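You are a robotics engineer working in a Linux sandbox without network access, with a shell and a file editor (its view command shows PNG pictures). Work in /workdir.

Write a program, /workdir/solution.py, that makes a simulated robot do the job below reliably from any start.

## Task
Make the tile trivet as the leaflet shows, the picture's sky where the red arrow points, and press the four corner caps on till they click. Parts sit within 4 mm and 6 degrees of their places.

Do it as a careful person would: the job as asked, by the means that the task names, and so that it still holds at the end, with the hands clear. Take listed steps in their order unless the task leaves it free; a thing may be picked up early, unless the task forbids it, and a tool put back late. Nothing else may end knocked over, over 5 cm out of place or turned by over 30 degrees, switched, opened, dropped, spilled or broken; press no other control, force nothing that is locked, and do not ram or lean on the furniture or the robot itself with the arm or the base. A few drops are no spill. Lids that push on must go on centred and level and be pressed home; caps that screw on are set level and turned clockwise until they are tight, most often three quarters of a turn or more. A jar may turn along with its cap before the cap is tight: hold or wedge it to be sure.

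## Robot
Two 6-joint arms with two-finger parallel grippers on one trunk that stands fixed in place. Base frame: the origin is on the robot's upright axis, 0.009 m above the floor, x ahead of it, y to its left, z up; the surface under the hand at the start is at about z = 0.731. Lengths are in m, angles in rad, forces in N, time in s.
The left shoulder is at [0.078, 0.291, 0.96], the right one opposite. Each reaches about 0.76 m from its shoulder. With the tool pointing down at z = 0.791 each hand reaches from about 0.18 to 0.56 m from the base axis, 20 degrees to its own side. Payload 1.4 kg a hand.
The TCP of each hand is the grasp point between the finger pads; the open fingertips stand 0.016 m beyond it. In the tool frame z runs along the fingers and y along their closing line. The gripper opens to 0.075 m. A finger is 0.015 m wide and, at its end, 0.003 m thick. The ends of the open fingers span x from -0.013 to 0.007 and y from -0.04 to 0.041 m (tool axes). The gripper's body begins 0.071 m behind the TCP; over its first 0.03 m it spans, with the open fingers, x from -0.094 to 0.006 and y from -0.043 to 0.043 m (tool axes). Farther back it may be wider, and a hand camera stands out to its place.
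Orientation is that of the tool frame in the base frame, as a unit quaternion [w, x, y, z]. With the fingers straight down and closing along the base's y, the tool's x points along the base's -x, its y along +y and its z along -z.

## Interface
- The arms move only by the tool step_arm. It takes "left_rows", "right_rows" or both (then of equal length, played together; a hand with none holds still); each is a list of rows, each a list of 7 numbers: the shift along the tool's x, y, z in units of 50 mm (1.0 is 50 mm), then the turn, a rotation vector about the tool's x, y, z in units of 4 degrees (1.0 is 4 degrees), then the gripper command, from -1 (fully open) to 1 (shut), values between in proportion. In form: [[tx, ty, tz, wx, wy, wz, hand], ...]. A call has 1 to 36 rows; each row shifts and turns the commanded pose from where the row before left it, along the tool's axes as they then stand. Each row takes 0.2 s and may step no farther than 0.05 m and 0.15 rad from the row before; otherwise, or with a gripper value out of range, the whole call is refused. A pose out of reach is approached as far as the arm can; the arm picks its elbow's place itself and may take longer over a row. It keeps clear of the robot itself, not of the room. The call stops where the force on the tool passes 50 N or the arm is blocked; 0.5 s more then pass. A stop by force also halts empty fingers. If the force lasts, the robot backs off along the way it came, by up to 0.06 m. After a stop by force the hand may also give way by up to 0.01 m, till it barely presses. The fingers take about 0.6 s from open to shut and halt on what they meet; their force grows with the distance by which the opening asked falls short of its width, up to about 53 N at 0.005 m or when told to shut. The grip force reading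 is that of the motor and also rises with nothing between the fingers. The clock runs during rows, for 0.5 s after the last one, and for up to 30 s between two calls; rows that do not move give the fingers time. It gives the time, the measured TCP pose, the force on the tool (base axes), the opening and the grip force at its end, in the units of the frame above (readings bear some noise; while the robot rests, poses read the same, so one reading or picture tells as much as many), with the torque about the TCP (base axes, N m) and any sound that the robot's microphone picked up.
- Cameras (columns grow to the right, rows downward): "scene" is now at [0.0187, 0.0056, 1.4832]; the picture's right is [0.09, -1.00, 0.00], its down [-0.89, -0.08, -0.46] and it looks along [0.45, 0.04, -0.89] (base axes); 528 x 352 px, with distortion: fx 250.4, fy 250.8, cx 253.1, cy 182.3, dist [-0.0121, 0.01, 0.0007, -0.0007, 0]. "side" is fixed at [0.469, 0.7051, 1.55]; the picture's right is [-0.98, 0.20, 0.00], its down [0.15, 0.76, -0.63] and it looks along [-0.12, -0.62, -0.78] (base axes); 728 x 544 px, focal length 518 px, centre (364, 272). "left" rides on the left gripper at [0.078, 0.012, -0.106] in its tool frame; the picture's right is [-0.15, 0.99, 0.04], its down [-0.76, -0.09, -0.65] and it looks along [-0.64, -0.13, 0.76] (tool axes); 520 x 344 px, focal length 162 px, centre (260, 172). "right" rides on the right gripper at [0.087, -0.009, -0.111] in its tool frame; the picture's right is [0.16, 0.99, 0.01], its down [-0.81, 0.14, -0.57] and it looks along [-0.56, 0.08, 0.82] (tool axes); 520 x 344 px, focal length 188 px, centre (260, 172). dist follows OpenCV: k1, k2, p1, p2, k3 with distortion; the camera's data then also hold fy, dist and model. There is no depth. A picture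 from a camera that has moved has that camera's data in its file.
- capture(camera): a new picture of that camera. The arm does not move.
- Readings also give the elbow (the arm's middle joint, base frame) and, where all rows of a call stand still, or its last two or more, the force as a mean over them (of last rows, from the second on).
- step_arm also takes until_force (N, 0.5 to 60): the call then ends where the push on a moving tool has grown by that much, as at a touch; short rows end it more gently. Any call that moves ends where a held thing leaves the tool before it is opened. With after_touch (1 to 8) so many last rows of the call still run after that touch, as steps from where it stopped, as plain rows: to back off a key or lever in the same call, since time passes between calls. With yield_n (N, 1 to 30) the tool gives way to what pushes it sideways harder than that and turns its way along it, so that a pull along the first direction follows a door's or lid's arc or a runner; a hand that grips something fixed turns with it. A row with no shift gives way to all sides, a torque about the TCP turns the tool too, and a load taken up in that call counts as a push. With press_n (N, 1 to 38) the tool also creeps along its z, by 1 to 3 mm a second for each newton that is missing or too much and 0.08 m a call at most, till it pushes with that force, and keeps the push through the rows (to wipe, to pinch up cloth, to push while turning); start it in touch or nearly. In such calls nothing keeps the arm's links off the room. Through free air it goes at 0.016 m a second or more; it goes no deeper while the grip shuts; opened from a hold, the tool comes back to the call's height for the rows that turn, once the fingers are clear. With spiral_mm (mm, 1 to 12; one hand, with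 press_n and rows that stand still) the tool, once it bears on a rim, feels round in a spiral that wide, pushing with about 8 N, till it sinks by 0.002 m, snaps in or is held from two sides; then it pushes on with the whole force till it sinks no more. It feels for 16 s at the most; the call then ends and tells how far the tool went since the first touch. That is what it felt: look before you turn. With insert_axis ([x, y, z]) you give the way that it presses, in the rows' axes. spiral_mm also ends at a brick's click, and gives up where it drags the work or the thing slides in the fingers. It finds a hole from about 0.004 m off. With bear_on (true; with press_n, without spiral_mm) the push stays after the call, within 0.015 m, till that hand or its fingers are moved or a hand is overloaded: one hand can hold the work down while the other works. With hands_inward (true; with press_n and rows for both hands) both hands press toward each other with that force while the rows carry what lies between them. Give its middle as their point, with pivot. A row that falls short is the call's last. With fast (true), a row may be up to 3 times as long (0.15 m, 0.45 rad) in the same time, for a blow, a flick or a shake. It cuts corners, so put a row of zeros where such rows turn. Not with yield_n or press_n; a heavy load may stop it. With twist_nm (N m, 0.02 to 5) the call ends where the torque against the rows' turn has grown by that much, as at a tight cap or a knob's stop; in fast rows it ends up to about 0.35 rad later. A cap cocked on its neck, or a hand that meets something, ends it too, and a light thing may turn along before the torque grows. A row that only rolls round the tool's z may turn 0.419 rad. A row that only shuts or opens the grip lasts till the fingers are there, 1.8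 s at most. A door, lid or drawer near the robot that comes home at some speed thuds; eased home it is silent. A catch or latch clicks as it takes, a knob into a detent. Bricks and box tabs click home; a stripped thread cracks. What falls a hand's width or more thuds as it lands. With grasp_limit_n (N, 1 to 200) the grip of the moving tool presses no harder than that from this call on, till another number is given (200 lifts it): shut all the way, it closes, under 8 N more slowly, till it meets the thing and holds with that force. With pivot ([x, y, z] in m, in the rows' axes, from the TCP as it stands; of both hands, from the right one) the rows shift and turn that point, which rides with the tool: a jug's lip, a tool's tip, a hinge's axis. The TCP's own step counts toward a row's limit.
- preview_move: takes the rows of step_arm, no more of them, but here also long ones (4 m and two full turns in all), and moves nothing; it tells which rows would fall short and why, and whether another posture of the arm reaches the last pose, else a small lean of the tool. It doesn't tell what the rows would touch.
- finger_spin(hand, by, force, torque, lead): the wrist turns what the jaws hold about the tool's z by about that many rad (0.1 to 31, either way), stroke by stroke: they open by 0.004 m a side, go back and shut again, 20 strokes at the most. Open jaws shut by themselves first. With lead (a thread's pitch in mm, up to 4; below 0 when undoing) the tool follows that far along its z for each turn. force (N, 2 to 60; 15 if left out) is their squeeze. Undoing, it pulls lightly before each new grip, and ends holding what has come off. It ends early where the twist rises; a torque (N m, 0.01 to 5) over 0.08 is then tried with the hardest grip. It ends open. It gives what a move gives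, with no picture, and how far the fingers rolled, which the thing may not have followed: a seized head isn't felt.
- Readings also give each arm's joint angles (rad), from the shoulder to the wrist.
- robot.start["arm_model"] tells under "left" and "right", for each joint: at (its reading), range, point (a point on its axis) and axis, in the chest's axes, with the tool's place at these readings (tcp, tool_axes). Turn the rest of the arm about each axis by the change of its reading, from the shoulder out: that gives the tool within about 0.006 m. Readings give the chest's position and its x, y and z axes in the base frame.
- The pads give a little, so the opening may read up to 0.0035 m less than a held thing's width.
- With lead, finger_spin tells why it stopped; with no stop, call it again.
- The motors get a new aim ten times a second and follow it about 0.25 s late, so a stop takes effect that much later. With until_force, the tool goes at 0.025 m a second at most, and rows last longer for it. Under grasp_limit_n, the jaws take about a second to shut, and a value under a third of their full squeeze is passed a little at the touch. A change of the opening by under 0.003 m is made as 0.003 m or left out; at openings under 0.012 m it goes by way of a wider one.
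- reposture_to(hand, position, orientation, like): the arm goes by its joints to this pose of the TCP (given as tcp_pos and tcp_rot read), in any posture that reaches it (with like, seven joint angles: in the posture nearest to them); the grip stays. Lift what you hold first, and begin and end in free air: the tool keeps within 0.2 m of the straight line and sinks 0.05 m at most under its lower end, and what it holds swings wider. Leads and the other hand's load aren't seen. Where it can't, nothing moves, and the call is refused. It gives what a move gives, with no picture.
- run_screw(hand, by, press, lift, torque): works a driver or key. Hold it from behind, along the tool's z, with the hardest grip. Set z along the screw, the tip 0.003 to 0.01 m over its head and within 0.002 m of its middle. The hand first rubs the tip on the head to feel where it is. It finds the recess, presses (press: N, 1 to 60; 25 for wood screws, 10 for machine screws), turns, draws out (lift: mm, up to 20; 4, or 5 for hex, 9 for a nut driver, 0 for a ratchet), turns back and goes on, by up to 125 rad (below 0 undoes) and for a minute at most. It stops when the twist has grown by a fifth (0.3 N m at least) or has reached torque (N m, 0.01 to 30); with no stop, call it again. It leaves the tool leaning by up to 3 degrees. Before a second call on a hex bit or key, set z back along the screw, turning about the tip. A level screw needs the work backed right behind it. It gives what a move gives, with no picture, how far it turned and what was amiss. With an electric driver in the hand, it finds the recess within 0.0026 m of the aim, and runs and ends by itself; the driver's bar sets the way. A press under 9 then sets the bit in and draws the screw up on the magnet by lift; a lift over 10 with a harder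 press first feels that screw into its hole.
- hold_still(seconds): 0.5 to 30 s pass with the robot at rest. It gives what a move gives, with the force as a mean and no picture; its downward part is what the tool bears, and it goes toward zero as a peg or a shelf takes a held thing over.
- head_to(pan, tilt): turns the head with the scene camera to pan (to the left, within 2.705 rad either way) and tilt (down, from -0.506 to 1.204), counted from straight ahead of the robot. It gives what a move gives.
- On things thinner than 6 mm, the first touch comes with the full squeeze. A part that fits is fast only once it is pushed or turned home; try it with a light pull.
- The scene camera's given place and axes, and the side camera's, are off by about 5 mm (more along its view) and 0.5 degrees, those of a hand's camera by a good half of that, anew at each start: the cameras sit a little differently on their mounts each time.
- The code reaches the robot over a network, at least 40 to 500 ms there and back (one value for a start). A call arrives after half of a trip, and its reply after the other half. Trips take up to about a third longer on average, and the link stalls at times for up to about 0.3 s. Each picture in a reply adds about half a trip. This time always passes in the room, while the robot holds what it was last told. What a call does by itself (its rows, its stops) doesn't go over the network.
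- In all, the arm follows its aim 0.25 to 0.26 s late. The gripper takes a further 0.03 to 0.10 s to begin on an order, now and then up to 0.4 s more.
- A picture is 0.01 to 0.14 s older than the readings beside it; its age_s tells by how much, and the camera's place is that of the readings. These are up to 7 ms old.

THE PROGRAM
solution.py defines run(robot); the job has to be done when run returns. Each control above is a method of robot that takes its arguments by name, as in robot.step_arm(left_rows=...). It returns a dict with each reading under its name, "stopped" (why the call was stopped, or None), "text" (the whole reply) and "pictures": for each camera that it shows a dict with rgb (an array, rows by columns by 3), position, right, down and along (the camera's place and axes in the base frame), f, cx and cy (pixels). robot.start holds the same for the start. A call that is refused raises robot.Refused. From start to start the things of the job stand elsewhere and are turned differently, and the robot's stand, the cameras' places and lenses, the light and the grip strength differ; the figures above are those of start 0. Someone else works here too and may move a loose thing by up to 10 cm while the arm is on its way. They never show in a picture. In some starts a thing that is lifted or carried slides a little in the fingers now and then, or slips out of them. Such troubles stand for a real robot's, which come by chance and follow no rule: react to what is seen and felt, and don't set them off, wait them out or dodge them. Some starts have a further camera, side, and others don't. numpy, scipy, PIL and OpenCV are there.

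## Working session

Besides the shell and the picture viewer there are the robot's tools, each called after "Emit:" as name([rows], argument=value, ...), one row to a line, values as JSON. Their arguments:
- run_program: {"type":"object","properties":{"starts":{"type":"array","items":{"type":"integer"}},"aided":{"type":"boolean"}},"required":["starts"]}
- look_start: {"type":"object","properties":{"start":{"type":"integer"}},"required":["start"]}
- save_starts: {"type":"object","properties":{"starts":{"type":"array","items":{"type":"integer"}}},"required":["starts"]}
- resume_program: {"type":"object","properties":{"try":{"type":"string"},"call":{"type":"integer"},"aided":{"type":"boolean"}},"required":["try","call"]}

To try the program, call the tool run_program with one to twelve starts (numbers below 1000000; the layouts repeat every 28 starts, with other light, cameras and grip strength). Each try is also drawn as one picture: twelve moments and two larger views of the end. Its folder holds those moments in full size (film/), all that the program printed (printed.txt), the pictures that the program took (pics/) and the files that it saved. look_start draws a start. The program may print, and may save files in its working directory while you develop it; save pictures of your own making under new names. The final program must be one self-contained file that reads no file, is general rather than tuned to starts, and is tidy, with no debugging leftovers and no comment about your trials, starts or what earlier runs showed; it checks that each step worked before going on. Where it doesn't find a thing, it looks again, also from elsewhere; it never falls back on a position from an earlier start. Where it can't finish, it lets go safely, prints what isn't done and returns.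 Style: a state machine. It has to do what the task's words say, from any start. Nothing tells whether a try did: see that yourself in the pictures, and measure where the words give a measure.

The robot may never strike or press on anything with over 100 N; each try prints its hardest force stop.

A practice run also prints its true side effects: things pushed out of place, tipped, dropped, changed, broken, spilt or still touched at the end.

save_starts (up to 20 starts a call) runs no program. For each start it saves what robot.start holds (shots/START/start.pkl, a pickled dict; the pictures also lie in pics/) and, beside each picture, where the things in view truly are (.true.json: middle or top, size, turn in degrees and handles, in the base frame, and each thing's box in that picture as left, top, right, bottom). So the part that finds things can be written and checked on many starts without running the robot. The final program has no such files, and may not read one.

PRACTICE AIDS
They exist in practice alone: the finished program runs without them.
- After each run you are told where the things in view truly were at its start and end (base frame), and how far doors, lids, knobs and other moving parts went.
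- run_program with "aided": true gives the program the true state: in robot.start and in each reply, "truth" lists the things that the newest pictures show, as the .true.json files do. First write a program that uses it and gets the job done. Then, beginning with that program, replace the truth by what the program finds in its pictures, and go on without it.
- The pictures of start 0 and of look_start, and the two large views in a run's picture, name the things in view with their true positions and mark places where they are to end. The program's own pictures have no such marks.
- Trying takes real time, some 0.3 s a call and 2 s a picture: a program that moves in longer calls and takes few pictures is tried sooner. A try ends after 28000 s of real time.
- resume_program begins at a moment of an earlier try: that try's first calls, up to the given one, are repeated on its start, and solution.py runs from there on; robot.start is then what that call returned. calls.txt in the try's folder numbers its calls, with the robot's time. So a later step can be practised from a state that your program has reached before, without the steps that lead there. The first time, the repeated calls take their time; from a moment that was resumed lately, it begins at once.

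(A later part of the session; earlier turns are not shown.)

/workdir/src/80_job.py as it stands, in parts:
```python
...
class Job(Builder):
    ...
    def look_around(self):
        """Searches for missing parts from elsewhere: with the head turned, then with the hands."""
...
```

Emit:
run_program(starts=[4,8,9,10,11,16])

```text
start 4: the program ran to its end; ended at 2816 s after 1542 calls; force stops 0; side effects: none; picture: runs/029_start4/film.png
truly, at the start (base frame, m): trivet board middle [0.473, -0.072, 0.761], turned -92.0 degrees; short rail middle [0.337, -0.112, 0.749], turned -89.0 degrees; long rail middle [0.269, -0.174, 0.749], turned -86.0 degrees; short rail middle [0.369, -0.346, 0.749], turned 97.0 degrees; long rail middle [0.385, 0.198, 0.749], turned -98.0 degrees; sun tile middle [0.452, 0.227, 0.747], turned 100.0 degrees; cloud tile middle [0.618, 0.17, 0.747], turned 106.0 degrees; balloon tile middle [0.354, -0.493, 0.747], turned 133.0 degrees; birds tile middle [0.532, -0.555, 0.747], turned 110.0 degrees; peak tile middle [0.655, 0.253, 0.747], turned -114.0 degrees; ridge tile middle [0.497, -0.467, 0.747], turned 13.0 degrees; basket tile middle [0.452, -0.318, 0.747], turned -158.0 degrees; house tile middle [0.484, 0.313, 0.747], turned -99.0 degrees; swan tile middle [0.587, -0.273, 0.747], turned -179.0 degrees; boat tile middle [0.56, -0.398, 0.747], turned -157.0 degrees; fir tile middle [0.468, 0.105, 0.747], turned 36.0 degrees
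truly, at the end (base frame, m): trivet board middle [0.432, -0.093, 0.761], turned -71.0 degrees; short rail middle [0.47, -0.199, 0.764], turned -161.0 degrees; long rail middle [0.514, -0.064, 0.764], turned 109.0 degrees; short rail middle [0.394, 0.012, 0.764], turned 19.0 degrees; long rail middle [0.35, -0.123, 0.764], turned 109.0 degrees; sun tile middle [0.455, -0.004, 0.762], turned -71.0 degrees; cloud tile middle [0.472, -0.051, 0.762], turned -71.0 degrees; balloon tile middle [0.489, -0.098, 0.762], turned -71.0 degrees; birds tile middle [0.507, -0.148, 0.762], turned -71.0 degrees; peak tile middle [0.408, -0.02, 0.762], turned -71.0 degrees; ridge tile middle [0.425, -0.067, 0.762], turned -71.0 degrees; basket tile middle [0.442, -0.115, 0.762], turned -71.0 degrees; house tile middle [0.459, -0.165, 0.762], turned -71.0 degrees; swan tile middle [0.361, -0.037, 0.762], turned -70.0 degrees; boat tile middle [0.377, -0.084, 0.762], turned -71.0 degrees; fir tile middle [0.394, -0.131, 0.762], turned -71.0 degrees

start 8: the program ran to its end; ended at 3169 s after 1949 calls; force stops 0; side effects: none; picture: runs/029_start8/film.png
truly, at the start (base frame, m): trivet board middle [0.455, -0.083, 0.758], turned -84.0 degrees; short rail middle [0.35, 0.265, 0.747], turned 110.0 degrees; long rail middle [0.246, -0.037, 0.747], turned -87.0 degrees; short rail middle [0.323, -0.439, 0.747], turned 128.0 degrees; long rail middle [0.319, -0.047, 0.747], turned -91.0 degrees; sun tile middle [0.438, -0.42, 0.745], turned 179.0 degrees; cloud tile middle [0.48, 0.247, 0.745], turned -122.0 degrees; balloon tile middle [0.546, 0.325, 0.745], turned 120.0 degrees; birds tile middle [0.59, -0.483, 0.745], turned 10.0 degrees; peak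 tile middle [0.411, -0.25, 0.745], turned -16.0 degrees; ridge tile middle [0.492, 0.123, 0.745], turned 126.0 degrees; basket tile middle [0.573, 0.155, 0.745], turned 118.0 degrees; house tile middle [0.293, -0.268, 0.745], turned 72.0 degrees; swan tile middle [0.605, 0.26, 0.745], turned -115.0 degrees; boat tile middle [0.518, -0.395, 0.745], turned -102.0 degrees; fir tile middle [0.495, -0.313, 0.745], turned -134.0 degrees
truly, at the end (base frame, m): trivet board middle [0.455, -0.083, 0.758], turned -84.0 degrees; short rail middle [0.444, 0.019, 0.761], turned -174.0 degrees; long rail middle [0.375, -0.091, 0.761], turned -84.0 degrees; short rail middle [0.465, -0.186, 0.761], turned -174.0 degrees; long rail middle [0.534, -0.075, 0.761], turned 96.0 degrees; sun tile middle [0.495, -0.008, 0.759], turned -84.0 degrees; cloud tile middle [0.499, -0.054, 0.759], turned -84.0 degrees; balloon tile middle [0.504, -0.1, 0.759], turned -84.0 degrees; birds tile middle [0.509, -0.149, 0.759], turned -84.0 degrees; peak tile middle [0.449, -0.013, 0.759], turned -84.0 degrees; ridge tile middle [0.454, -0.059, 0.759], turned -84.0 degrees; basket tile middle [0.458, -0.104, 0.759], turned -84.0 degrees; house tile middle [0.463, -0.153, 0.759], turned -84.0 degrees; swan tile middle [0.404, -0.018, 0.759], turned -84.0 degrees; boat tile middle [0.408, -0.063, 0.759], turned -84.0 degrees; fir tile middle [0.413, -0.109, 0.759], turned -84.0 degrees
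Not done: cap, cap

start 9: the program ran to its end; ended at 4140 s after 2584 calls; force stops 0; side effects: none; picture: runs/029_start9/film.png
truly, at the start (base frame, m): trivet board middle [0.501, -0.082, 0.752], turned -83.0 degrees; short rail middle [0.378, 0.212, 0.741], turned -61.0 degrees; long rail middle [0.286, -0.016, 0.741], turned -83.0 degrees; short rail middle [0.435, -0.334, 0.741], turned -82.0 degrees; long rail middle [0.366, -0.158, 0.741], turned -87.0 degrees; sun tile middle [0.479, 0.301, 0.739], turned -91.0 degrees; cloud tile middle [0.469, 0.095, 0.739], turned 36.0 degrees; balloon tile middle [0.558, 0.328, 0.739], turned 85.0 degrees; birds tile middle [0.686, -0.203, 0.739], turned -85.0 degrees; peak tile middle [0.502, -0.343, 0.739], turned -38.0 degrees; ridge tile middle [0.547, -0.491, 0.739], turned -98.0 degrees; basket tile middle [0.625, -0.483, 0.739], turned -107.0 degrees; house tile middle [0.441, -0.529, 0.739], turned -90.0 degrees; swan tile middle [0.487, 0.187, 0.739], turned -69.0 degrees; boat tile middle [0.65, -0.344, 0.739], turned -19.0 degrees; fir tile middle [0.623, 0.273, 0.739], turned 30.0 degrees
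truly, at the end (base frame, m): trivet board middle [0.451, -0.114, 0.752], turned -65.0 degrees; short rail middle [0.497, -0.212, 0.755], turned -155.0 degrees; long rail middle [0.375, -0.15, 0.755], turned -65.0 degrees; short rail middle [0.405, -0.016, 0.755], turned 25.0 degrees; long rail middle [0.527, -0.079, 0.755], turned -65.0 degrees; sun tile middle [0.465, -0.026, 0.753], turned -65.0 degrees; cloud tile middle [0.485, -0.069, 0.753], turned -65.0 degrees; balloon tile middle [0.506, -0.113, 0.753], turned -65.0 degrees; birds tile middle [0.527, -0.159, 0.753], turned -65.0 degrees; peak tile middle [0.421, -0.046, 0.753], turned -65.0 degrees; ridge tile middle [0.442, -0.09, 0.753], turned -65.0 degrees; basket tile middle [0.462, -0.134, 0.753], turned -65.0 degrees; house tile middle [0.484, -0.18, 0.753], turned -65.0 degrees; swan tile middle [0.377, -0.067, 0.753], turned -65.0 degrees; boat tile middle [0.398, -0.111, 0.753], turned -65.0 degrees; fir tile middle [0.418, -0.155, 0.753], turned -65.0 degrees

start 10: the program ran to its end; ended at 2240 s after 1717 calls; force stops 0; side effects: none; picture: runs/029_start10/film.png
truly, at the start (base frame, m): trivet board middle [0.45, -0.06, 0.757], turned -82.0 degrees; short rail middle [0.347, 0.275, 0.746], turned 110.0 degrees; long rail middle [0.281, -0.036, 0.746], turned -84.0 degrees; short rail middle [0.331, -0.101, 0.746], turned 99.0 degrees; long rail middle [0.354, -0.459, 0.746], turned 94.0 degrees; sun tile middle [0.28, 0.173, 0.744], turned 17.0 degrees; cloud tile middle [0.563, 0.16, 0.744], turned 113.0 degrees; balloon tile middle [0.595, -0.203, 0.744], turned 130.0 degrees; birds tile middle [0.494, 0.15, 0.744], turned 7.0 degrees; peak tile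 middle [0.438, -0.249, 0.744], turned -93.0 degrees; ridge tile middle [0.428, -0.338, 0.744], turned 94.0 degrees; basket tile middle [0.287, -0.409, 0.744], turned -15.0 degrees; house tile middle [0.541, -0.401, 0.744], turned 113.0 degrees; swan tile middle [0.576, -0.539, 0.744], turned 151.0 degrees; boat tile middle [0.364, 0.108, 0.744], turned -104.0 degrees; fir tile middle [0.447, 0.288, 0.744], turned 107.0 degrees
truly, at the end (base frame, m): trivet board middle [0.45, -0.06, 0.757], turned -82.0 degrees; short rail middle [0.436, 0.045, 0.76], turned -172.0 degrees; long rail middle [0.532, -0.049, 0.76], turned 98.0 degrees; short rail middle [0.465, -0.164, 0.76], turned 8.0 degrees; long rail middle [0.369, -0.07, 0.76], turned -82.0 degrees; sun tile middle [0.489, 0.019, 0.758], turned -82.0 degrees; cloud tile middle [0.495, -0.028, 0.758], turned -82.0 degrees; balloon tile middle [0.501, -0.075, 0.758], turned -82.0 degrees; birds tile middle [0.508, -0.125, 0.758], turned -82.0 degrees; peak tile middle [0.442, 0.013, 0.758], turned -82.0 degrees; ridge tile middle [0.448, -0.034, 0.758], turned -82.0 degrees; basket tile middle [0.455, -0.081, 0.758], turned -82.0 degrees; house tile middle [0.461, -0.131, 0.758], turned -82.0 degrees; swan tile middle [0.395, 0.006, 0.758], turned -82.0 degrees; boat tile middle [0.402, -0.041, 0.758], turned -82.0 degrees; fir tile middle [0.408, -0.087, 0.758], turned -82.0 degrees

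start 11: the program ran to its end; ended at 2632 s after 1997 calls; force stops 0; side effects: none; picture: runs/029_start11/film.png
truly, at the start (base frame, m): trivet board middle [0.492, -0.069, 0.75], turned -105.0 degrees; short rail middle [0.494, 0.149, 0.739], turned 164.0 degrees; long rail middle [0.285, -0.073, 0.739], turned -95.0 degrees; short rail middle [0.359, -0.03, 0.739], turned 73.0 degrees; long rail middle [0.347, -0.324, 0.739], turned 87.0 degrees; sun tile middle [0.694, 0.298, 0.737], turned -79.0 degrees; cloud tile middle [0.378, 0.236, 0.737], turned -113.0 degrees; balloon tile middle [0.503, 0.245, 0.737], turned -146.0 degrees; birds tile middle [0.631, 0.213, 0.737], turned 159.0 degrees; peak tile middle [0.615, -0.269, 0.737], turned -106.0 degrees; ridge tile middle [0.249, -0.367, 0.737], turned -122.0 degrees; basket tile middle [0.644, 0.069, 0.737], turned -90.0 degrees; house tile middle [0.495, -0.414, 0.737], turned -23.0 degrees; swan tile middle [0.747, 0.221, 0.737], turned -96.0 degrees; boat tile middle [0.279, -0.494, 0.737], turned -171.0 degrees; fir tile middle [0.503, -0.559, 0.737], turned -177.0 degrees
truly, at the end (base frame, m): trivet board middle [0.426, 0.0, 0.75], turned -81.0 degrees; short rail middle [0.443, -0.109, 0.753], turned -171.0 degrees; long rail middle [0.511, 0.013, 0.753], turned -81.0 degrees; short rail middle [0.41, 0.109, 0.753], turned 9.0 degrees; long rail middle [0.342, -0.013, 0.753], turned -81.0 degrees; sun tile middle [0.465, 0.082, 0.751], turned -81.0 degrees; cloud tile middle [0.473, 0.034, 0.751], turned -81.0 degrees; balloon tile middle [0.48, -0.015, 0.751], turned -81.0 degrees; birds tile middle [0.488, -0.066, 0.751], turned -81.0 degrees; peak tile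 middle [0.417, 0.075, 0.751], turned -81.0 degrees; ridge tile middle [0.424, 0.027, 0.751], turned -81.0 degrees; basket tile middle [0.431, -0.022, 0.751], turned -81.0 degrees; house tile middle [0.439, -0.074, 0.751], turned -81.0 degrees; swan tile middle [0.368, 0.068, 0.751], turned -81.0 degrees; boat tile middle [0.375, 0.019, 0.751], turned -81.0 degrees; fir tile middle [0.382, -0.029, 0.751], turned -81.0 degrees
Not done: cap

start 16: the program ran to its end; ended at 2958 s after 1711 calls; force stops 0; side effects: none; picture: runs/029_start16/film.png
truly, at the start (base frame, m): trivet board middle [0.411, -0.205, 0.749], turned -101.0 degrees; short rail middle [0.283, -0.201, 0.738], turned -105.0 degrees; long rail middle [0.244, -0.102, 0.738], turned -95.0 degrees; short rail middle [0.196, -0.456, 0.738], turned 67.0 degrees; long rail middle [0.37, 0.075, 0.738], turned -119.0 degrees; sun tile middle [0.436, -0.557, 0.736], turned 36.0 degrees; cloud tile middle [0.313, -0.572, 0.736], turned -96.0 degrees; balloon tile middle [0.541, 0.001, 0.736], turned 105.0 degrees; birds tile middle [0.527, -0.489, 0.736], turned -117.0 degrees; peak tile middle [0.583, 0.114, 0.736], turned 143.0 degrees; ridge tile middle [0.452, -0.387, 0.736], turned 90.0 degrees; basket tile middle [0.338, 0.18, 0.736], turned -48.0 degrees; house tile middle [0.415, -0.664, 0.736], turned -41.0 degrees; swan tile middle [0.363, -0.429, 0.736], turned 122.0 degrees; boat tile middle [0.463, 0.077, 0.736], turned 126.0 degrees; fir tile middle [0.455, -0.025, 0.736], turned -84.0 degrees
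truly, at the end (base frame, m): trivet board middle [0.411, -0.205, 0.749], turned -101.0 degrees; short rail middle [0.43, -0.102, 0.751], turned 169.0 degrees; long rail middle [0.331, -0.191, 0.751], turned -101.0 degrees; short rail middle [0.391, -0.308, 0.751], turned 169.0 degrees; long rail middle [0.49, -0.221, 0.752], turned 79.0 degrees; sun tile middle [0.471, -0.144, 0.75], turned -101.0 degrees; cloud tile middle [0.463, -0.189, 0.75], turned -101.0 degrees; balloon tile middle [0.454, -0.235, 0.75], turned -101.0 degrees; birds tile middle [0.445, -0.285, 0.75], turned -101.0 degrees; peak tile middle [0.425, -0.135, 0.75], turned -101.0 degrees; ridge tile middle [0.417, -0.181, 0.75], turned -101.0 degrees; basket tile middle [0.408, -0.227, 0.75], turned -101.0 degrees; house tile middle [0.399, -0.276, 0.75], turned -101.0 degrees; swan tile middle [0.38, -0.126, 0.75], turned -101.0 degrees; boat tile middle [0.371, -0.172, 0.75], turned -101.0 degrees; fir tile middle [0.362, -0.218, 0.75], turned -100.0 degrees
```

```bash
cd /workdir; cat > sb <<'EOF'
#!/bin/bash
# sb RUNPREFIX : setbacks per try
for d in runs/$1*; do r=$(basename $d); echo -n "== $r snaps $(grep -c 'heard: snap' $d/log.txt): "; ./lg $r 0 99999 PRINT | sed -E 's/PRINT (Setback: )?//; s/tile ([1-4]) of row ([1-3])/t\1r\2/g; s/the //g; s/ is not where it was seen/ notthere/; s/stopped in row.*held thing left.*/SLIP/; s/something is in hand.s way/blocked/; s/hand does not get over/notover/' | cut -c1-60 | tr '\n' ';'; echo; done
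EOF
chmod +x sb; ./sb 029
```

```text
== 029_start10 snaps 4: 154 short rail notthere;955 drop;1105 drop;1447 drop;1594 drop;
== 029_start11 snaps 3: 1103 drop;1232 drop;1465 drop;1599 no cap in sight;1633 no cap in sight;1672 cap notthere;1708 no cap in sight;1742 no cap in sight;1776 no cap in sight;1810 no cap in sight;1844 no cap in sight;1883 cap notthere;1924 cap notthere;1960 no cap in sight;1994 no cap in sight;1994 Not done: cap;
== 029_start16 snaps 4: 933 drop;1047 drop;1118 cap notthere;1145 fingers missed cap;1153 cap notthere;1196 cap notthere;1259 drop;1344 cap notthere;1387 cap notthere;1659 notover cap;
== 029_start4 snaps 4: 589 SLIP;1026 drop;1196 drop;1333 drop;1462 drop;
== 029_start8 snaps 2: 220 t1r1 notthere;971 drop;1263 drop;1267 something lies under cap;1295 notover cap;1482 fingers missed cap;1506 cap notthere;1774 stopped in row 2 (right hand): arm was blocked (forearm;1789 stopped in row 2 (right hand): arm was blocked (forearm;1803 blocked;1819 stopped in row 5 (right hand): arm was blocked; command;1833 stopped in row 5 (right hand): arm was blocked (forearm;1847 blocked;1864 blocked;1879 stopped in row 4 (right hand): arm was blocked; command;1894 stopped in row 4 (right hand): arm was blocked; command;1909 blocked;1926 blocked;1942 blocked;1942 Not done: cap, cap;
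== 029_start9 snaps 4: 769 SLIP;1063 drop;1132 fingers missed cap;1140 cap notthere;1148 cap notthere;1156 notover cap;1164 cap notthere;1297 drop;1391 cap notthere;1511 notover cap;1568 fingers missed cap;1847 drop;1982 fingers missed cap;2267 drop;2521 cap does not go onto its peg;
```

```bash
cd /workdir; cat > cs <<'EOF'
#!/bin/bash
./lg $1 $2 $3 'STATE (move [0-9]|look|draw)|DROP|PRINT|FOUND.*[0-9]$|TOP|snap' | sed -E 's/STATE //; s/ t=.*//; s/PRINT Setback: /! /; s/(TOP \[[^]]*\]).*/\1/; s/([0-9][0-9])\.[0-9]/\1/g; s/ cap / /; s/the //g; s/look_around.*/look/; s/!! None.*/SNAP/' | cut -c1-90 | tr '\n' ';'; echo
EOF
chmod +x cs; ./cs 029_start8 1263 1810; grep "^1774.*PRINT" runs/029_start8/log.txt;  ./lg 029_start8 1765 1774;  ./lg 029_start8 1796 1803; ./cs 029_start11 1465 1680; ./lg 029_start11 1465 1510 'travel' | tr '\n' ';' | cut -c1-700
```

```text
1263 DROP [119 22 48];1263 ! drop;1267 ! something lies under cap;1290 TOP [0.3 1 0];1295 ! hand does not get over cap;1310 TOP [0.5 0.9 0];1340 TOP [-1 0.3 0];1340 move 0.19 right [481 -380] 180 -> [502 -373] 147 tilt -45;1377 TOP [0 -1 0];1410 TOP [-0.7 -0.7 0];1410 move 0.02 right [401 -322] 90 -> [404 -315] -46 tilt -45;1444 TOP [1 0 0];1474 TOP [-0.5 0.9 0];1474 move 0.54 right [320 -401] 90 -> [317 -393] 33 tilt -45;1482 ! fingers missed cap;1487 FOUND 1 0.68 329,-370,0 0 0.84;1497 TOP [0 -1 0];1506 ! is not where it was seen;1511 FOUND 1 0.68 329,-370,0 0 0.85;1521 TOP [0 -1 0];1550 TOP [-1 0 0];1550 move 0.0 right [459 -359] -90 -> [461 -353] 171 tilt -45;1582 TOP [0.3 -1 0];1611 TOP [-0.9 -0.5 0];1611 move 0.48 right [339 -379] 90 -> [336 -374] 27 tilt -45;1642 TOP [0.3 -1 0];1672 TOP [-1 0 0];1672 move 0.01 right [400 -480] -90 -> [401 -473] 171 tilt -45;1702 TOP [0 0 1];1702 move 0.0 right [400 -474]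 171 -> [535 -178] -4 tilt -0.0;1737 SNAP;1743 TOP [0 0 0];1743 move 5.44 right [617 -137] 0 -> [560 -300] 90 tilt -30;1774 ! stopped in row 2 (right hand): arm was blocked (forearm on something outside); comm;1789 ! stopped in row 2 (right hand): arm was blocked (forearm on something outside); comm;1803 ! something is in hand's way;
1774  PRINT Setback: stopped in row 2 (right hand): the arm was blocked (forearm on something outside); the commanded pose is now the measured one
1765 fit board [-3 -1.4 0 0 0 0.9] 0.61
1765 STATE plan cap t=2783 real=3255
1765 STATE right_cap cap t=2783 real=3256
1765 travel right [624.8 -301.8 814.5] [0 0.8 1.7 -0.3 0 0]
1767 go [3.2 -0.1 3.1] left [-1.3 0.4 -0.3] [-0.1 0.5 0]
1768 go [-1.3 0.4 -45.3] left [1 -0.8 1.1] [0 -0.3 0]
1769 COVER up 0.97 inv 0.91 side 0.96 120
1770 go [0 0 45] left [-0.4 -0.5 1.1] [0 -0.1 0]
1770 travel right [562 -239 814.5] [-0.1 1.1 0.9 1.2 0.9 1.7]
1772 go [-1.4 2.1 -2] left [0.5 1.1 0.5] [0.1 0 -0.1]
1773 go [0.5 1.1 -44.5] left [-10.5 1.6 -16.2] [-1.8 -0.6 2.2]
1774 !! stopped in row 2 (right hand): the arm was blocked (forearm on something outside); the commanded pose is now the measured one []
1774 PRINT Setback: stopped in row 2 (right hand): the arm was blocked (forearm on something outside); the commanded pose is now the measured one
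1774 STATE recover cap t=2803 real=3268
1774 let_go
1796 go [1.9 -2.3 1.1] left [-0.6 -0.1 -0.6] [-0.3 0.2 0.2]
1797 go [-0.6 -0.1 -45.6] left [-1.1 -1.4 -1.4] [0.1 0.4 0.1]
1798 COVER up 0.97 inv 0.91 side 0.96 120
1799 go [0 0 45] left [1 -0.1 4.2] [0 -1 0]
1799 travel right [562 -239 814.5] [-0.1 1.1 0.9 1.2 0.9 1.7]
1801 go [-1.4 1.6 -1.6] left [-0.1 1 0.4] [-0.1 0.2 -0.1]
1802 go [-0.1 1 -44.6] left [-11.2 1 -16.3] [-1.7 -0.6 2.3]
1803 go [-11.2 1 -16.3] left [-10.5 -0.5 -12.8] [-2.1 0.2 2.4]
1803 PRINT Setback: something is in the hand's way
1803 STATE recover cap t=2864 real=3311
1803 let_go
1465 DROP [105 -84 50];1465 ! drop;1487 TOP [-0.5 0.9 0];1487 move 0.19 right [366 -162] 0 -> [356 -174] 27 tilt -45;1520 TOP [0 0 1];1520 move 0.0 right [356 -174] 27 -> [368 -117] -81 tilt -0.0;1562 SNAP;1568 look;1599 ! no in sight;1602 look;1633 ! no in sight;1636 look;1667 FOUND 10 0.5 464,125,28 0 0.50;1667 move 4.12 left [464 125] 0 -> [460 180] -90 tilt -0.0;1672 ! is not where it was seen;1677 look;
1466 travel right [321.7 -158.1 792.6] [0.6 0.5 2.1 0.7 0 0.9];1474 travel right [200 -560 976] [-1.1 0.3 1.5 1.4 0 -0.1];1477 travel right [426.6 -145.8 800.1] [0.4 0.4 2.4 -0.5 -0.1 -0.2];1482 travel right [410.4 -206.4 800.1] [0.5 0.5 2.2 0.3 -0.9 -1.2];1487 travel right [362.8 -156.5 793.1] [0.7 0.6 1.9 0.9 -0.8 -1.8];1499 travel right [363.7 -188.7 788.5] [0 0.9 1.6 1.1 0.6 -0.9];1507 travel right [200 -560 976] [-1.1 0.3 1.5 1.4 0 -0.1];1510 travel right [416.9 -157.8 800.1] [0.4 0.4 2.5 -0.5 -0.1 -0.2];
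```

```bash
cd /workdir && ls && wc -l src/*.py && cat src/00*.py src/10*.py src/20*.py src/22*.py
```

```text
build.py
cs
dev
exp
lg
pics
runs
sb
shots
sm
solution.py
src
start0
v
    25 src/00_head.py
   137 src/10_geometry.py
    57 src/20_picture.py
   160 src/22_shapes.py
   226 src/30_vision.py
   218 src/40_arm.py
   282 src/50_table.py
   289 src/60_plan.py
   194 src/70_skills.py
   236 src/75_build.py
   274 src/80_job.py
     3 src/90_run.py
  2101 total
"""Builds the tile trivet with a two-armed robot.

The scene camera finds the parts; the hand cameras measure them closely and, by looking at
the board, also tell how far the arms truly are from their readings. A state machine
(class Job) works through the leaflet's steps and checks each one before the next.

Poses are 4x4 matrices in the base frame; most helpers take whole stacks of them.
"""
import collections
import copy

import cv2
import numpy as np
from scipy import ndimage
from scipy.optimize import least_squares, linprog
from scipy.spatial.transform import Rotation

MM = 0.001
DEG = np.pi / 180
X, Y, Z = 0, 1, 2
UP = np.array([0.0, 0.0, 1.0])


class Setback(Exception):
    """A step did not work out; the job lets go, looks again and retries."""
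# ---------------------------------------------------------------- geometry

def shift(x=0.0, y=0.0, z=0.0):
    place = np.stack(np.broadcast_arrays(x, y, z), -1)
    pose = np.tile(np.eye(4), place.shape[:-1] + (1, 1))
    pose[..., :3, 3] = place
    return pose


def spin(axis, angle):
    pose = np.tile(np.eye(4), np.shape(angle) + (1, 1))
    i, j = (axis + 1) % 3, (axis + 2) % 3
    pose[..., i, i] = pose[..., j, j] = np.cos(angle)
    pose[..., j, i] = np.sin(angle)
    pose[..., i, j] = -np.sin(angle)
    return pose


def level(x, y, z, yaw):
    return shift(x, y, z) @ spin(Z, yaw)


def raised(pose, height):
    return shift(z=height) @ pose


def inverse(pose):
    return np.linalg.inv(pose)


def origin(pose):
    return pose[..., :3, 3]


def heading(pose):
    return np.arctan2(pose[..., 1, 0], pose[..., 0, 0])


def flat(pose, height):
    """The pose made level and brought to a height."""
    return level(pose[..., 0, 3], pose[..., 1, 3], height, heading(pose))


def length(vector):
    return np.linalg.norm(vector, axis=-1)


def carried(pose, points):
    """Points (n x 3) given in the pose's frame, in the frame that the pose is given in."""
    return points @ np.swapaxes(pose[..., :3, :3], -1, -2) + pose[..., None, :3, 3]


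def from_twist(twist):
    """The pose for a shift and a rotation vector."""
    pose = shift(*twist[:3])
    pose[:3, :3] = Rotation.from_rotvec(twist[3:]).as_matrix()
    return pose


def between(start, end):
    """The shift and rotation vector that lead from start to end, in the axes of start."""
    step = inverse(start) @ end
    return np.concatenate([origin(step), Rotation.from_matrix(step[..., :3, :3]).as_rotvec()], -1)


def straight(start, end):
    """Poses along the straight line from start to end."""
    whole = between(start, end)
    return np.array([start @ from_twist(share * whole) for share in np.linspace(0.1, 1, 10)])


def combinations(*choices):
    """One flat array for each list of choices; together they run through all combinations."""
    return [grid.ravel() for grid in np.meshgrid(*choices, indexing="ij")]


# ---------------------------------------------------------------- kinematics

SHOULDERS = {"left": np.array([0.06, 0.3, 0.96]), "right": np.array([0.06, -0.3, 0.96])}
CRANK, UPPER_ARM, FOREARM, WRIST_LINK, ELBOW_BEND = 0.02, 0.264, 0.2522, 0.074, 0.2402
WRIST = shift(-0.044, 0, -0.1663)
DOWN = spin(Y, np.pi)
JOINTS_LOW = np.array([-2.5, -1.5, 0.42, -1.5, -1.5, -2.02])
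JOINTS_HIGH = np.array([2.5, 2.0, 3.0, 1.5, 1.5, 2.02])
BACKLASH = 0.12 * DEG
# Likely size of an arm's errors: joint offsets, sag, the camera's mount and the arm's own mount.
OFFSETS, SAG, CAMERA_MOUNT, ARM_MOUNT = slice(0, 6), slice(6, 10), slice(10, 16), slice(16, 22)
ERROR_SPREAD = np.repeat([0.02, 0.05, 0.03, 0.1, 0.003, 0.005, 0.005, 0.02, 0.001],
                         [3, 3, 2, 2, 3, 3, 3, 2, 1])


def forward(side, joints):
    """The tool's pose at these joint angles."""
    q = np.moveaxis(joints, -1, 0)
    return (shift(*SHOULDERS[side]) @ spin(Z, q[0]) @ shift(CRANK)
            @ spin(Y, q[1]) @ shift(z=UPPER_ARM)
            @ spin(Y, q[2] - ELBOW_BEND) @ shift(z=FOREARM)
            @ spin(Y, q[3] + ELBOW_BEND) @ shift(z=WRIST_LINK)
            @ DOWN @ spin(X, q[4]) @ spin(Z, q[5]) @ DOWN @ inverse(WRIST))


def backward(side, pose, straightest=ELBOW_BEND):
    """The joint angles for a tool pose; out of reach, the tool falls short at the same height."""
    x, y, z = np.moveaxis(origin(pose @ WRIST) - SHOULDERS[side], -1, 0)
    swing = np.arctan2(y, x)
    hand = spin(Z, -swing) @ pose @ DOWN
    pitch = np.arctan2(hand[..., 0, 2], hand[..., 2, 2])
    out = np.hypot(x, y) - CRANK + WRIST_LINK * np.sin(pitch)
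    up = z + WRIST_LINK * np.cos(pitch)
    cosine = (out ** 2 + up ** 2 - UPPER_ARM ** 2 - FOREARM ** 2) / (2 * UPPER_ARM * FOREARM)
    excess = np.maximum(cosine - np.cos(straightest - ELBOW_BEND), 0)
    out = np.sqrt(np.maximum(out ** 2 - 2 * UPPER_ARM * FOREARM * excess, 0))
    elbow = np.arccos(np.clip(cosine - excess, -1, 1))
    lift = np.arctan2(out, up) - np.arctan2(FOREARM * np.sin(elbow),
                                            UPPER_ARM + FOREARM * np.cos(elbow))
    return np.stack([swing, lift, elbow + ELBOW_BEND, pitch + np.pi - lift - elbow - ELBOW_BEND,
                     -np.arcsin(hand[..., 1, 2]),
                     np.arctan2(hand[..., 1, 0], hand[..., 1, 1])], -1)


def joint_errors(joints, errors):
    """True minus read joint angles: a fixed offset each, and sag under the arm's weight."""
    q = np.moveaxis(joints, -1, 0)
    wrist = 0.12 * np.sin(q[1] + q[2] + q[3]) * np.cos(q[4])
    elbow = wrist + 0.5 * np.sin(q[1] + q[2] - ELBOW_BEND)
    shoulder = elbow + 0.9 * np.sin(q[1])
    sag = np.zeros_like(joints)
    sag[..., 1:5] = np.stack([shoulder, elbow, wrist, 0.12 * np.sin(q[4])], -1) * errors[SAG]
    return errors[OFFSETS] + sag


def arm_mount(side, errors):
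    return shift(*SHOULDERS[side]) @ from_twist(errors[ARM_MOUNT]) @ shift(*-SHOULDERS[side])


def true_pose(side, joints, errors):
    return arm_mount(side, errors) @ forward(side, joints + joint_errors(joints, errors))
# ---------------------------------------------------------------- the kit

# The trivet's picture, sky up: 4 x 3 tiles of 16 x 16 letters.
PICTURE = """
---y--y--y------------------------------------------------------
---y-yyyy-----------------------rRryM--------------------:------
y--yYYYYY--yy-----------------RPrRRPrR=----------------:WWW.----
-yyYYYYYYYy:--------==------MRrWRRRrWrRM--------------:.WWWW.:--
--yYYYYYYYy-----------------RRWWRRRRWWRR-------------:WWWWWWW.::
yyYYYYYYYYPyyy::::--::-----RRrWWRRRRWWrRR-------::-:-:WWWWWWWW::
--YYYYYYYYy::::::::::::::::RRWWPRRRRWWrRR-------:::::::......:::
--yYYYYYYYy--:::::::::::::yRRWWPRRRRPWPRR-------::::::::::::::::
-yyYYYYYYPyy::::::::::::::rRRWWPRRRRPWPRR---::::::::::::::::::::
y--yYYYYP:::y:::WW.:::::::rRRWWPRRRRPWPRR--:::::::::::::::::::::
:--y--y:yy:::::WWWWW:::::::RRWWPRRRRWWrRR::::::::::-:--:::::::::
:-yy--y::y:::.WWWWWWW.:::::rRrWWRRRRWWRRr:::::::::::-:::::::::::
::y:::y::::::WWWWWWWW.::::::RRWWRRRrWPRR::::::::::::::::::::::::
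::::::y::::::.WWWWWWW.::::::rRPWRRRrWrRy:::::::::::::::::----:::
:::::::::::::::..........:::.RrWRRRrWRR:::::::::::::::::::::.:::
::::::::::::::::.............rRWrRRPPR::::::::::................
...............................RPRRWRr::::::::::................
........WW.....................rWRRPR:::::::::::................
.......WWWW....................:.rrry::::::::::.................
......WWWWWW.......................::::................RR.......
......M.W.MM:......................:...........:......RRRR......
....-MMM:MMMM:.......:M:........BBBg..........:G.....RRRRRR.....
...:MMMMMMMMMM:.....:MMM:.......BBBg..........gF...rRRRRRRRRr...
..:MMMMMMMMMMMM:...-MMMMM:......BBBg..........GF..rRRRRRRRRRRr..
.:MMMMMMMMMMMMMM:.MMMMMMMM:...................GF.ygWWWWWWWWWWggg
:MMMMMMMMMMMMMMMMMMMMMMMMMMM................ygFFgggW..WWWW..Wggg
MMMMMMMMMMMMMMMMMMMMMMMMMMMMM............ygggGFFgggW==WPPW~=Wggg
MMMMMMMMMMMMMMMMMMMMMMMMMMMMMM.........ygggGgGFFGggW::WBBW::Wggg
MMMMMMMMMMMMMMMMMMMMMMMMMMMMMMM.....yggggggFggGFgggWWWWBBWWWWggg
MMMMMMMMMMMMMMMMMMMMMMMM:MMMMMMM..ygggggggGFGGGggggWWWWBBWWWWgGG
MMMMMMMMMMMMMMMMMMMMMMMM.MMMMMMMMggGGGGGGGFFFGGGGGGggggPPggggGGG
=======================M..=====MGGGGGGGGGGFFFGGGGGGGGGyPPGGGGGGG
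=================----=PgWW.----=GGGGGGGGGGFFFFGGGGGGGgyygGGGGGGG
=====================yYgWWW-=====GGGGGGGGGFFFGGGGGGGGgPygGggGGGG
=====================YYgWWWW=======~GGGGGGFFFGGGGGGGGyPyGgPPgGGG
====================yYYgWWWW:========~GGGFFFFFGGGGGGgPPyGgPPgGGG
=~===~~=~~==~~=~====YYYgWWWWW-========GGGFFFFFGGGGGGyPPgGGggGGGG
~B~~~~~~~~~~~~~~===PYYYgWWWWW.========~GGFFFFFFGGGGgyPPgGGGGGGGG
~B~F~~~~~~~~:RM~==yYYYYgWWWWWW-=======~GGGFFFFGGGGGyPPyGGGGGGGGG
~BFB~~~~~~~~.M~~==PYYYYgWWWWWW.=~=====~GGFFFFFGGGGyPPPgGGGgPgGGG
~~~BBF~~~~~~.-~~==MMMMM~========~~~~~~~GFFFFFFFGGyPPPyGGGGgYPGGG
~~~~BF~~-:.:.-~~=RRRRRRRRRRRRRM=~~~~~~~~FFFFFFFFyPPPygGGGGgggGGG
~~~~~~~.WWWWW.~~=MRRRRRRRRRRRR==~~~~~~~GGGGBGGGgPPPPgGGGGGGGGGGG
~~~~~~~.WWWWWW~~~~RRRRRRRRRRR~==~~~~~~GGGGGBGGgPPPPyGGgBBGGGGgGG
~~~~~~~~-...:~~~~~~MMMMMMMMMM~~~~~~~~GGGGGGFGgPPPPygGGBRBgGGBBBg
~~~~~~~~~~~~~~~~~~~~~~~~~~~~~~~~~~~GGGGGGGGGgPPPPPgGGGgBgGGGBRBg
~~~~~~~~~~~~~~~~~~~~~~~~~~~~~~~~~~GGGGGGGGGgPPPPPyGGGGGGGGGGgBgG
~~~~~~~~~~~~~~~~~~~~~~~~~~~~~~~~~GGGGGGGGGgPPPPPygGGGGGGGGGGGGGg
"""
PALETTE = {".": (165, 196, 208), ":": (118, 168, 198), "-": (82, 146, 186), "=": (50, 108, 148),
           "~": (40, 80, 116), "W": (232, 230, 216), "Y": (222, 172, 25), "y": (160, 168, 115),
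           "R": (196, 48, 40), "M": (92, 85, 124), "G": (70, 128, 46), "g": (100, 156, 63),
           "F": (38, 74, 40), "P": (208, 178, 112), "B": (92, 55, 35), "r": (212, 135, 118)}
TABLE, WHITE, BEIGE, RED = (125, 130, 122), (235, 232, 222), (224, 208, 178), (195, 55, 45)
WOOD, BRASS = (125, 78, 52), (165, 125, 55)
ARROW = np.array([[0, 54.8], [-31.3, 7.25], [-11.8, 7.25], [-11.8, -50.5],
                  [11.8, -50.5], [11.8, 7.25], [31.3, 7.25]])
CORNERS = np.array([[-1, 1], [1, 1], [1, -1], [-1, -1]])
PEGS = CORNERS * [107.0, 83.0]
FIELD, GRID, TILE_WIDTH = np.array([96.8, 72.8]), 48.4, 47.7
BOARD_HEIGHT, PEG_HEIGHT, RAIL_HEIGHT, TILE_HEIGHT = 14, 22, 14, 10
CAP_PROFILE = [(8, 0), (8, 8.5), (5.2, 11.5)]


def box(half_x, half_y, bottom, top, x=0, y=0):
    return [[x - half_x, y - half_y, bottom], [x + half_x, y + half_y, top]]


def grown(boxes, margin):
    return boxes + np.array([[-margin], [margin]])


def stroke(start, end, z=0, drawn=False):
    """Edge samples along a line: point, direction, and whether it is a thin drawn line."""
    run = np.subtract(end, start)
    span = length(run)
    return [[*(start + run * at / span), z, *run / span, 0, drawn]
            for at in np.linspace(2, span - 2, int(span / 3) + 1)]


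def outline(corners, z=0):
    return sum((stroke(a, b, z) for a, b in zip(corners, np.roll(corners, 1, 0))), [])


def circle(radius, z, x=0, count=24):
    return [[x + radius * np.cos(a), radius * np.sin(a), z, -np.sin(a), np.cos(a), 0, False]
            for a in np.arange(count) * 2 * np.pi / count]


def clear_of(edges, boxes):
    """The edge samples that do not lie against the side of one of the boxes."""
    near, points = boxes + MM * np.array([[-1.3, -1.3, 0.5], [1.3, 1.3, 0.5]]), edges[:, None, :3]
    return edges[~((points > near[:, 0]) & (points < near[:, 1])).all(2).any(1)]


class Shape:
    """A kind of part: its bulk as boxes, its edges, and its look from above.

    It is described in nominal millimetres and kept in metres, at the kit's scale.
    """

    def __init__(self, kind, scale, boxes, edges, face, rim=6):
        self.kind, self.unit = kind, scale * MM
        self.boxes = np.array(boxes) * self.unit
        self.edges = np.array(edges) * np.repeat([self.unit, 1], [3, 4])
        self.face = face * self.unit
        self.size = self.boxes[:, 1].max(0)
        self.thinnest = self.size[2] if kind == "cap" else 2 * self.size[1]  # between the fingers
        self.underside = np.c_[tuple(combinations(np.linspace(-1, 1, 13), [-1, 0, 1], 0))] * self.size
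        columns, rows = 2 * np.int32(np.round(self.size[:2] / self.unit) + rim)
        self.look = np.full((rows, columns, 3), TABLE, np.float32)
        self.middle = np.array([columns - 1, rows - 1]) / 2
        self.radius = length(self.middle) * self.unit

    def paint(self, corners, colour):
        inside = corners - 0.5 * np.sign(corners) + self.middle
        cv2.fillPoly(self.look, [np.int32(np.round(inside))], colour)

    def pattern(self, turn, cell, half):
        """The look, turned and resampled, as zero-mean tones, and the weight of each cell."""
        warp = cv2.getRotationMatrix2D(self.middle, -turn / DEG, self.unit / cell)
        warp[:, 2] += half - self.middle
        size = (2 * half + 1,) * 2
        soft = cv2.GaussianBlur(self.look, (0, 0), 0.75 * cell / self.unit)
        pattern = tones(cv2.warpAffine(soft, warp, size, borderMode=cv2.BORDER_REPLICATE))
        pattern[..., 1:] = cv2.GaussianBlur(pattern, (0, 0), 0.9)[..., 1:]  # cameras smear colour
        weight = cv2.warpAffine(np.ones(soft.shape[:2], np.float32), warp, size)
        return pattern - np.tensordot(weight, pattern) / weight.sum(), weight

    def joined(self, other, slot):
        """This shape with another one built in, square to its axes; a seam is no edge."""
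        whole, edges = copy.copy(self), other.edges
        if other.kind == "cap":
            slot, edges = shift(*origin(slot)), edges[:0]
        boxes = np.sort(carried(slot, other.boxes), 1)
        edges = np.c_[carried(slot, edges[:, :3]), edges[:, 3:6] @ slot[:3, :3].T, edges[:, 6:]]
        whole.boxes = np.r_[self.boxes, boxes]
        whole.edges = np.r_[clear_of(self.edges, boxes), clear_of(edges, self.boxes)]
        whole.face += 0.2 * (other.face - whole.face)
        warp = cv2.getRotationMatrix2D(other.middle, -heading(slot) / DEG, 1)
        warp[:, 2] += self.middle - other.middle + origin(slot)[:2] / self.unit
        look = cv2.warpAffine(other.look, warp, self.look.shape[1::-1], flags=cv2.INTER_NEAREST,
                              borderValue=TABLE)
        whole.look = np.where((look == TABLE).all(2, keepdims=True), self.look, look)
        return whole

    def excerpt(self, other, slot):
        """The other shape as it looks in its slot in this one, with its surroundings."""
        piece = copy.copy(other)
        piece.look = cv2.getRectSubPix(self.look, other.look.shape[1::-1],
                                       self.middle + origin(slot)[:2] / self.unit)
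        return piece

    def trimmed(self):
        """The shape as it looks on top of other things: for a tile, without the table round it."""
        piece = copy.copy(self)
        if self.kind == "tile":
            piece.look, piece.middle = self.look[6:-6, 6:-6], self.middle - 6
        return piece

    def edges_from(self, eye):
        """The edge samples that an eye at this point of the shape's frame sees."""
        points = self.edges[:, :3]
        if self.kind == "cap":
            shadow = (points - eye)[:, :2] / (eye - points)[:, 2:]
            return self.edges[cv2.convexHull(shadow.astype(np.float32), returnPoints=False)[:, 0]]
        return self.edges[~shaded(eye, points, grown(self.boxes, -0.2 * MM))]


def board_shape(scale):
    rim, field = CORNERS * [121, 97], CORNERS * [96.5, 72.4]
    lines = sum([stroke((x, -72), (x, 72), drawn=True) for x in (-GRID, 0, GRID)]
                + [stroke((-96, y), (96, y), drawn=True) for y in (-GRID / 2, GRID / 2)], [])
    lines = [s for s in lines if cv2.pointPolygonTest(np.float32(ARROW), s[:2], True) < -4]
    boxes = [box(121, 97, -BOARD_HEIGHT, 0)] + [box(3, 3, 0, PEG_HEIGHT, *peg) for peg in PEGS]
    edges = outline(rim) + outline(rim, -BOARD_HEIGHT) + outline(field) + outline(ARROW) + lines
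    shape = Shape("board", scale, boxes, edges, 0, rim=12)
    for corners, colour in (rim, WHITE), (field, BEIGE), (ARROW, RED):
        shape.paint(corners, colour)
    return shape


def rail_shape(scale, long):
    """A long rail has its half laps on top, a short one below."""
    hole, lap = (PEGS[1, 0], RAIL_HEIGHT) if long else (PEGS[1, 1], RAIL_HEIGHT / 2)
    whole, middle = CORNERS * [hole + 10, 9.8], CORNERS * [hole - 10.3, 9.8]
    edges = outline(whole if long else middle, RAIL_HEIGHT)
    for end in -1, 1:
        edges += circle(3.4, lap, end * hole) + stroke(*middle[:2] * end)
        if not long:
            corners = CORNERS * [10, 9.8] * end + [end * hole, 0]
            edges += sum((stroke(a, b, lap) for a, b in zip(corners, corners[1:])), [])
    boxes = [box(*middle[1], 0, RAIL_HEIGHT), box(*whole[1], lap - RAIL_HEIGHT / 2, lap)]
    shape = Shape("rail", scale, boxes, edges, RAIL_HEIGHT, rim=10)
    shape.paint(whole, WOOD)
    return shape


def tile_shape(scale, row, column):
    shape = Shape("tile", scale, [box(23.9, 23.9, 0, TILE_HEIGHT)],
                  outline(CORNERS * 23.45, TILE_HEIGHT), TILE_HEIGHT)
    lines = PICTURE.split()[16 * row:16 * row + 16]
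    face = [[PALETTE[letter] for letter in line[16 * column:16 * column + 16]] for line in lines]
    shape.look[6:-6, 6:-6] = np.kron(face[::-1], np.ones((3, 3, 1)))
    return shape


def cap_shape(scale):
    radius, height = np.max(CAP_PROFILE, 0)
    edges = sum((circle(*ring, count=48) for ring in CAP_PROFILE), [])
    shape = Shape("cap", scale, [box(radius, radius, 0, height)], edges, height / 2, rim=8)
    shape.paint(np.array(circle(radius + 0.5, 0))[:, :2], BRASS)
    return shape
```

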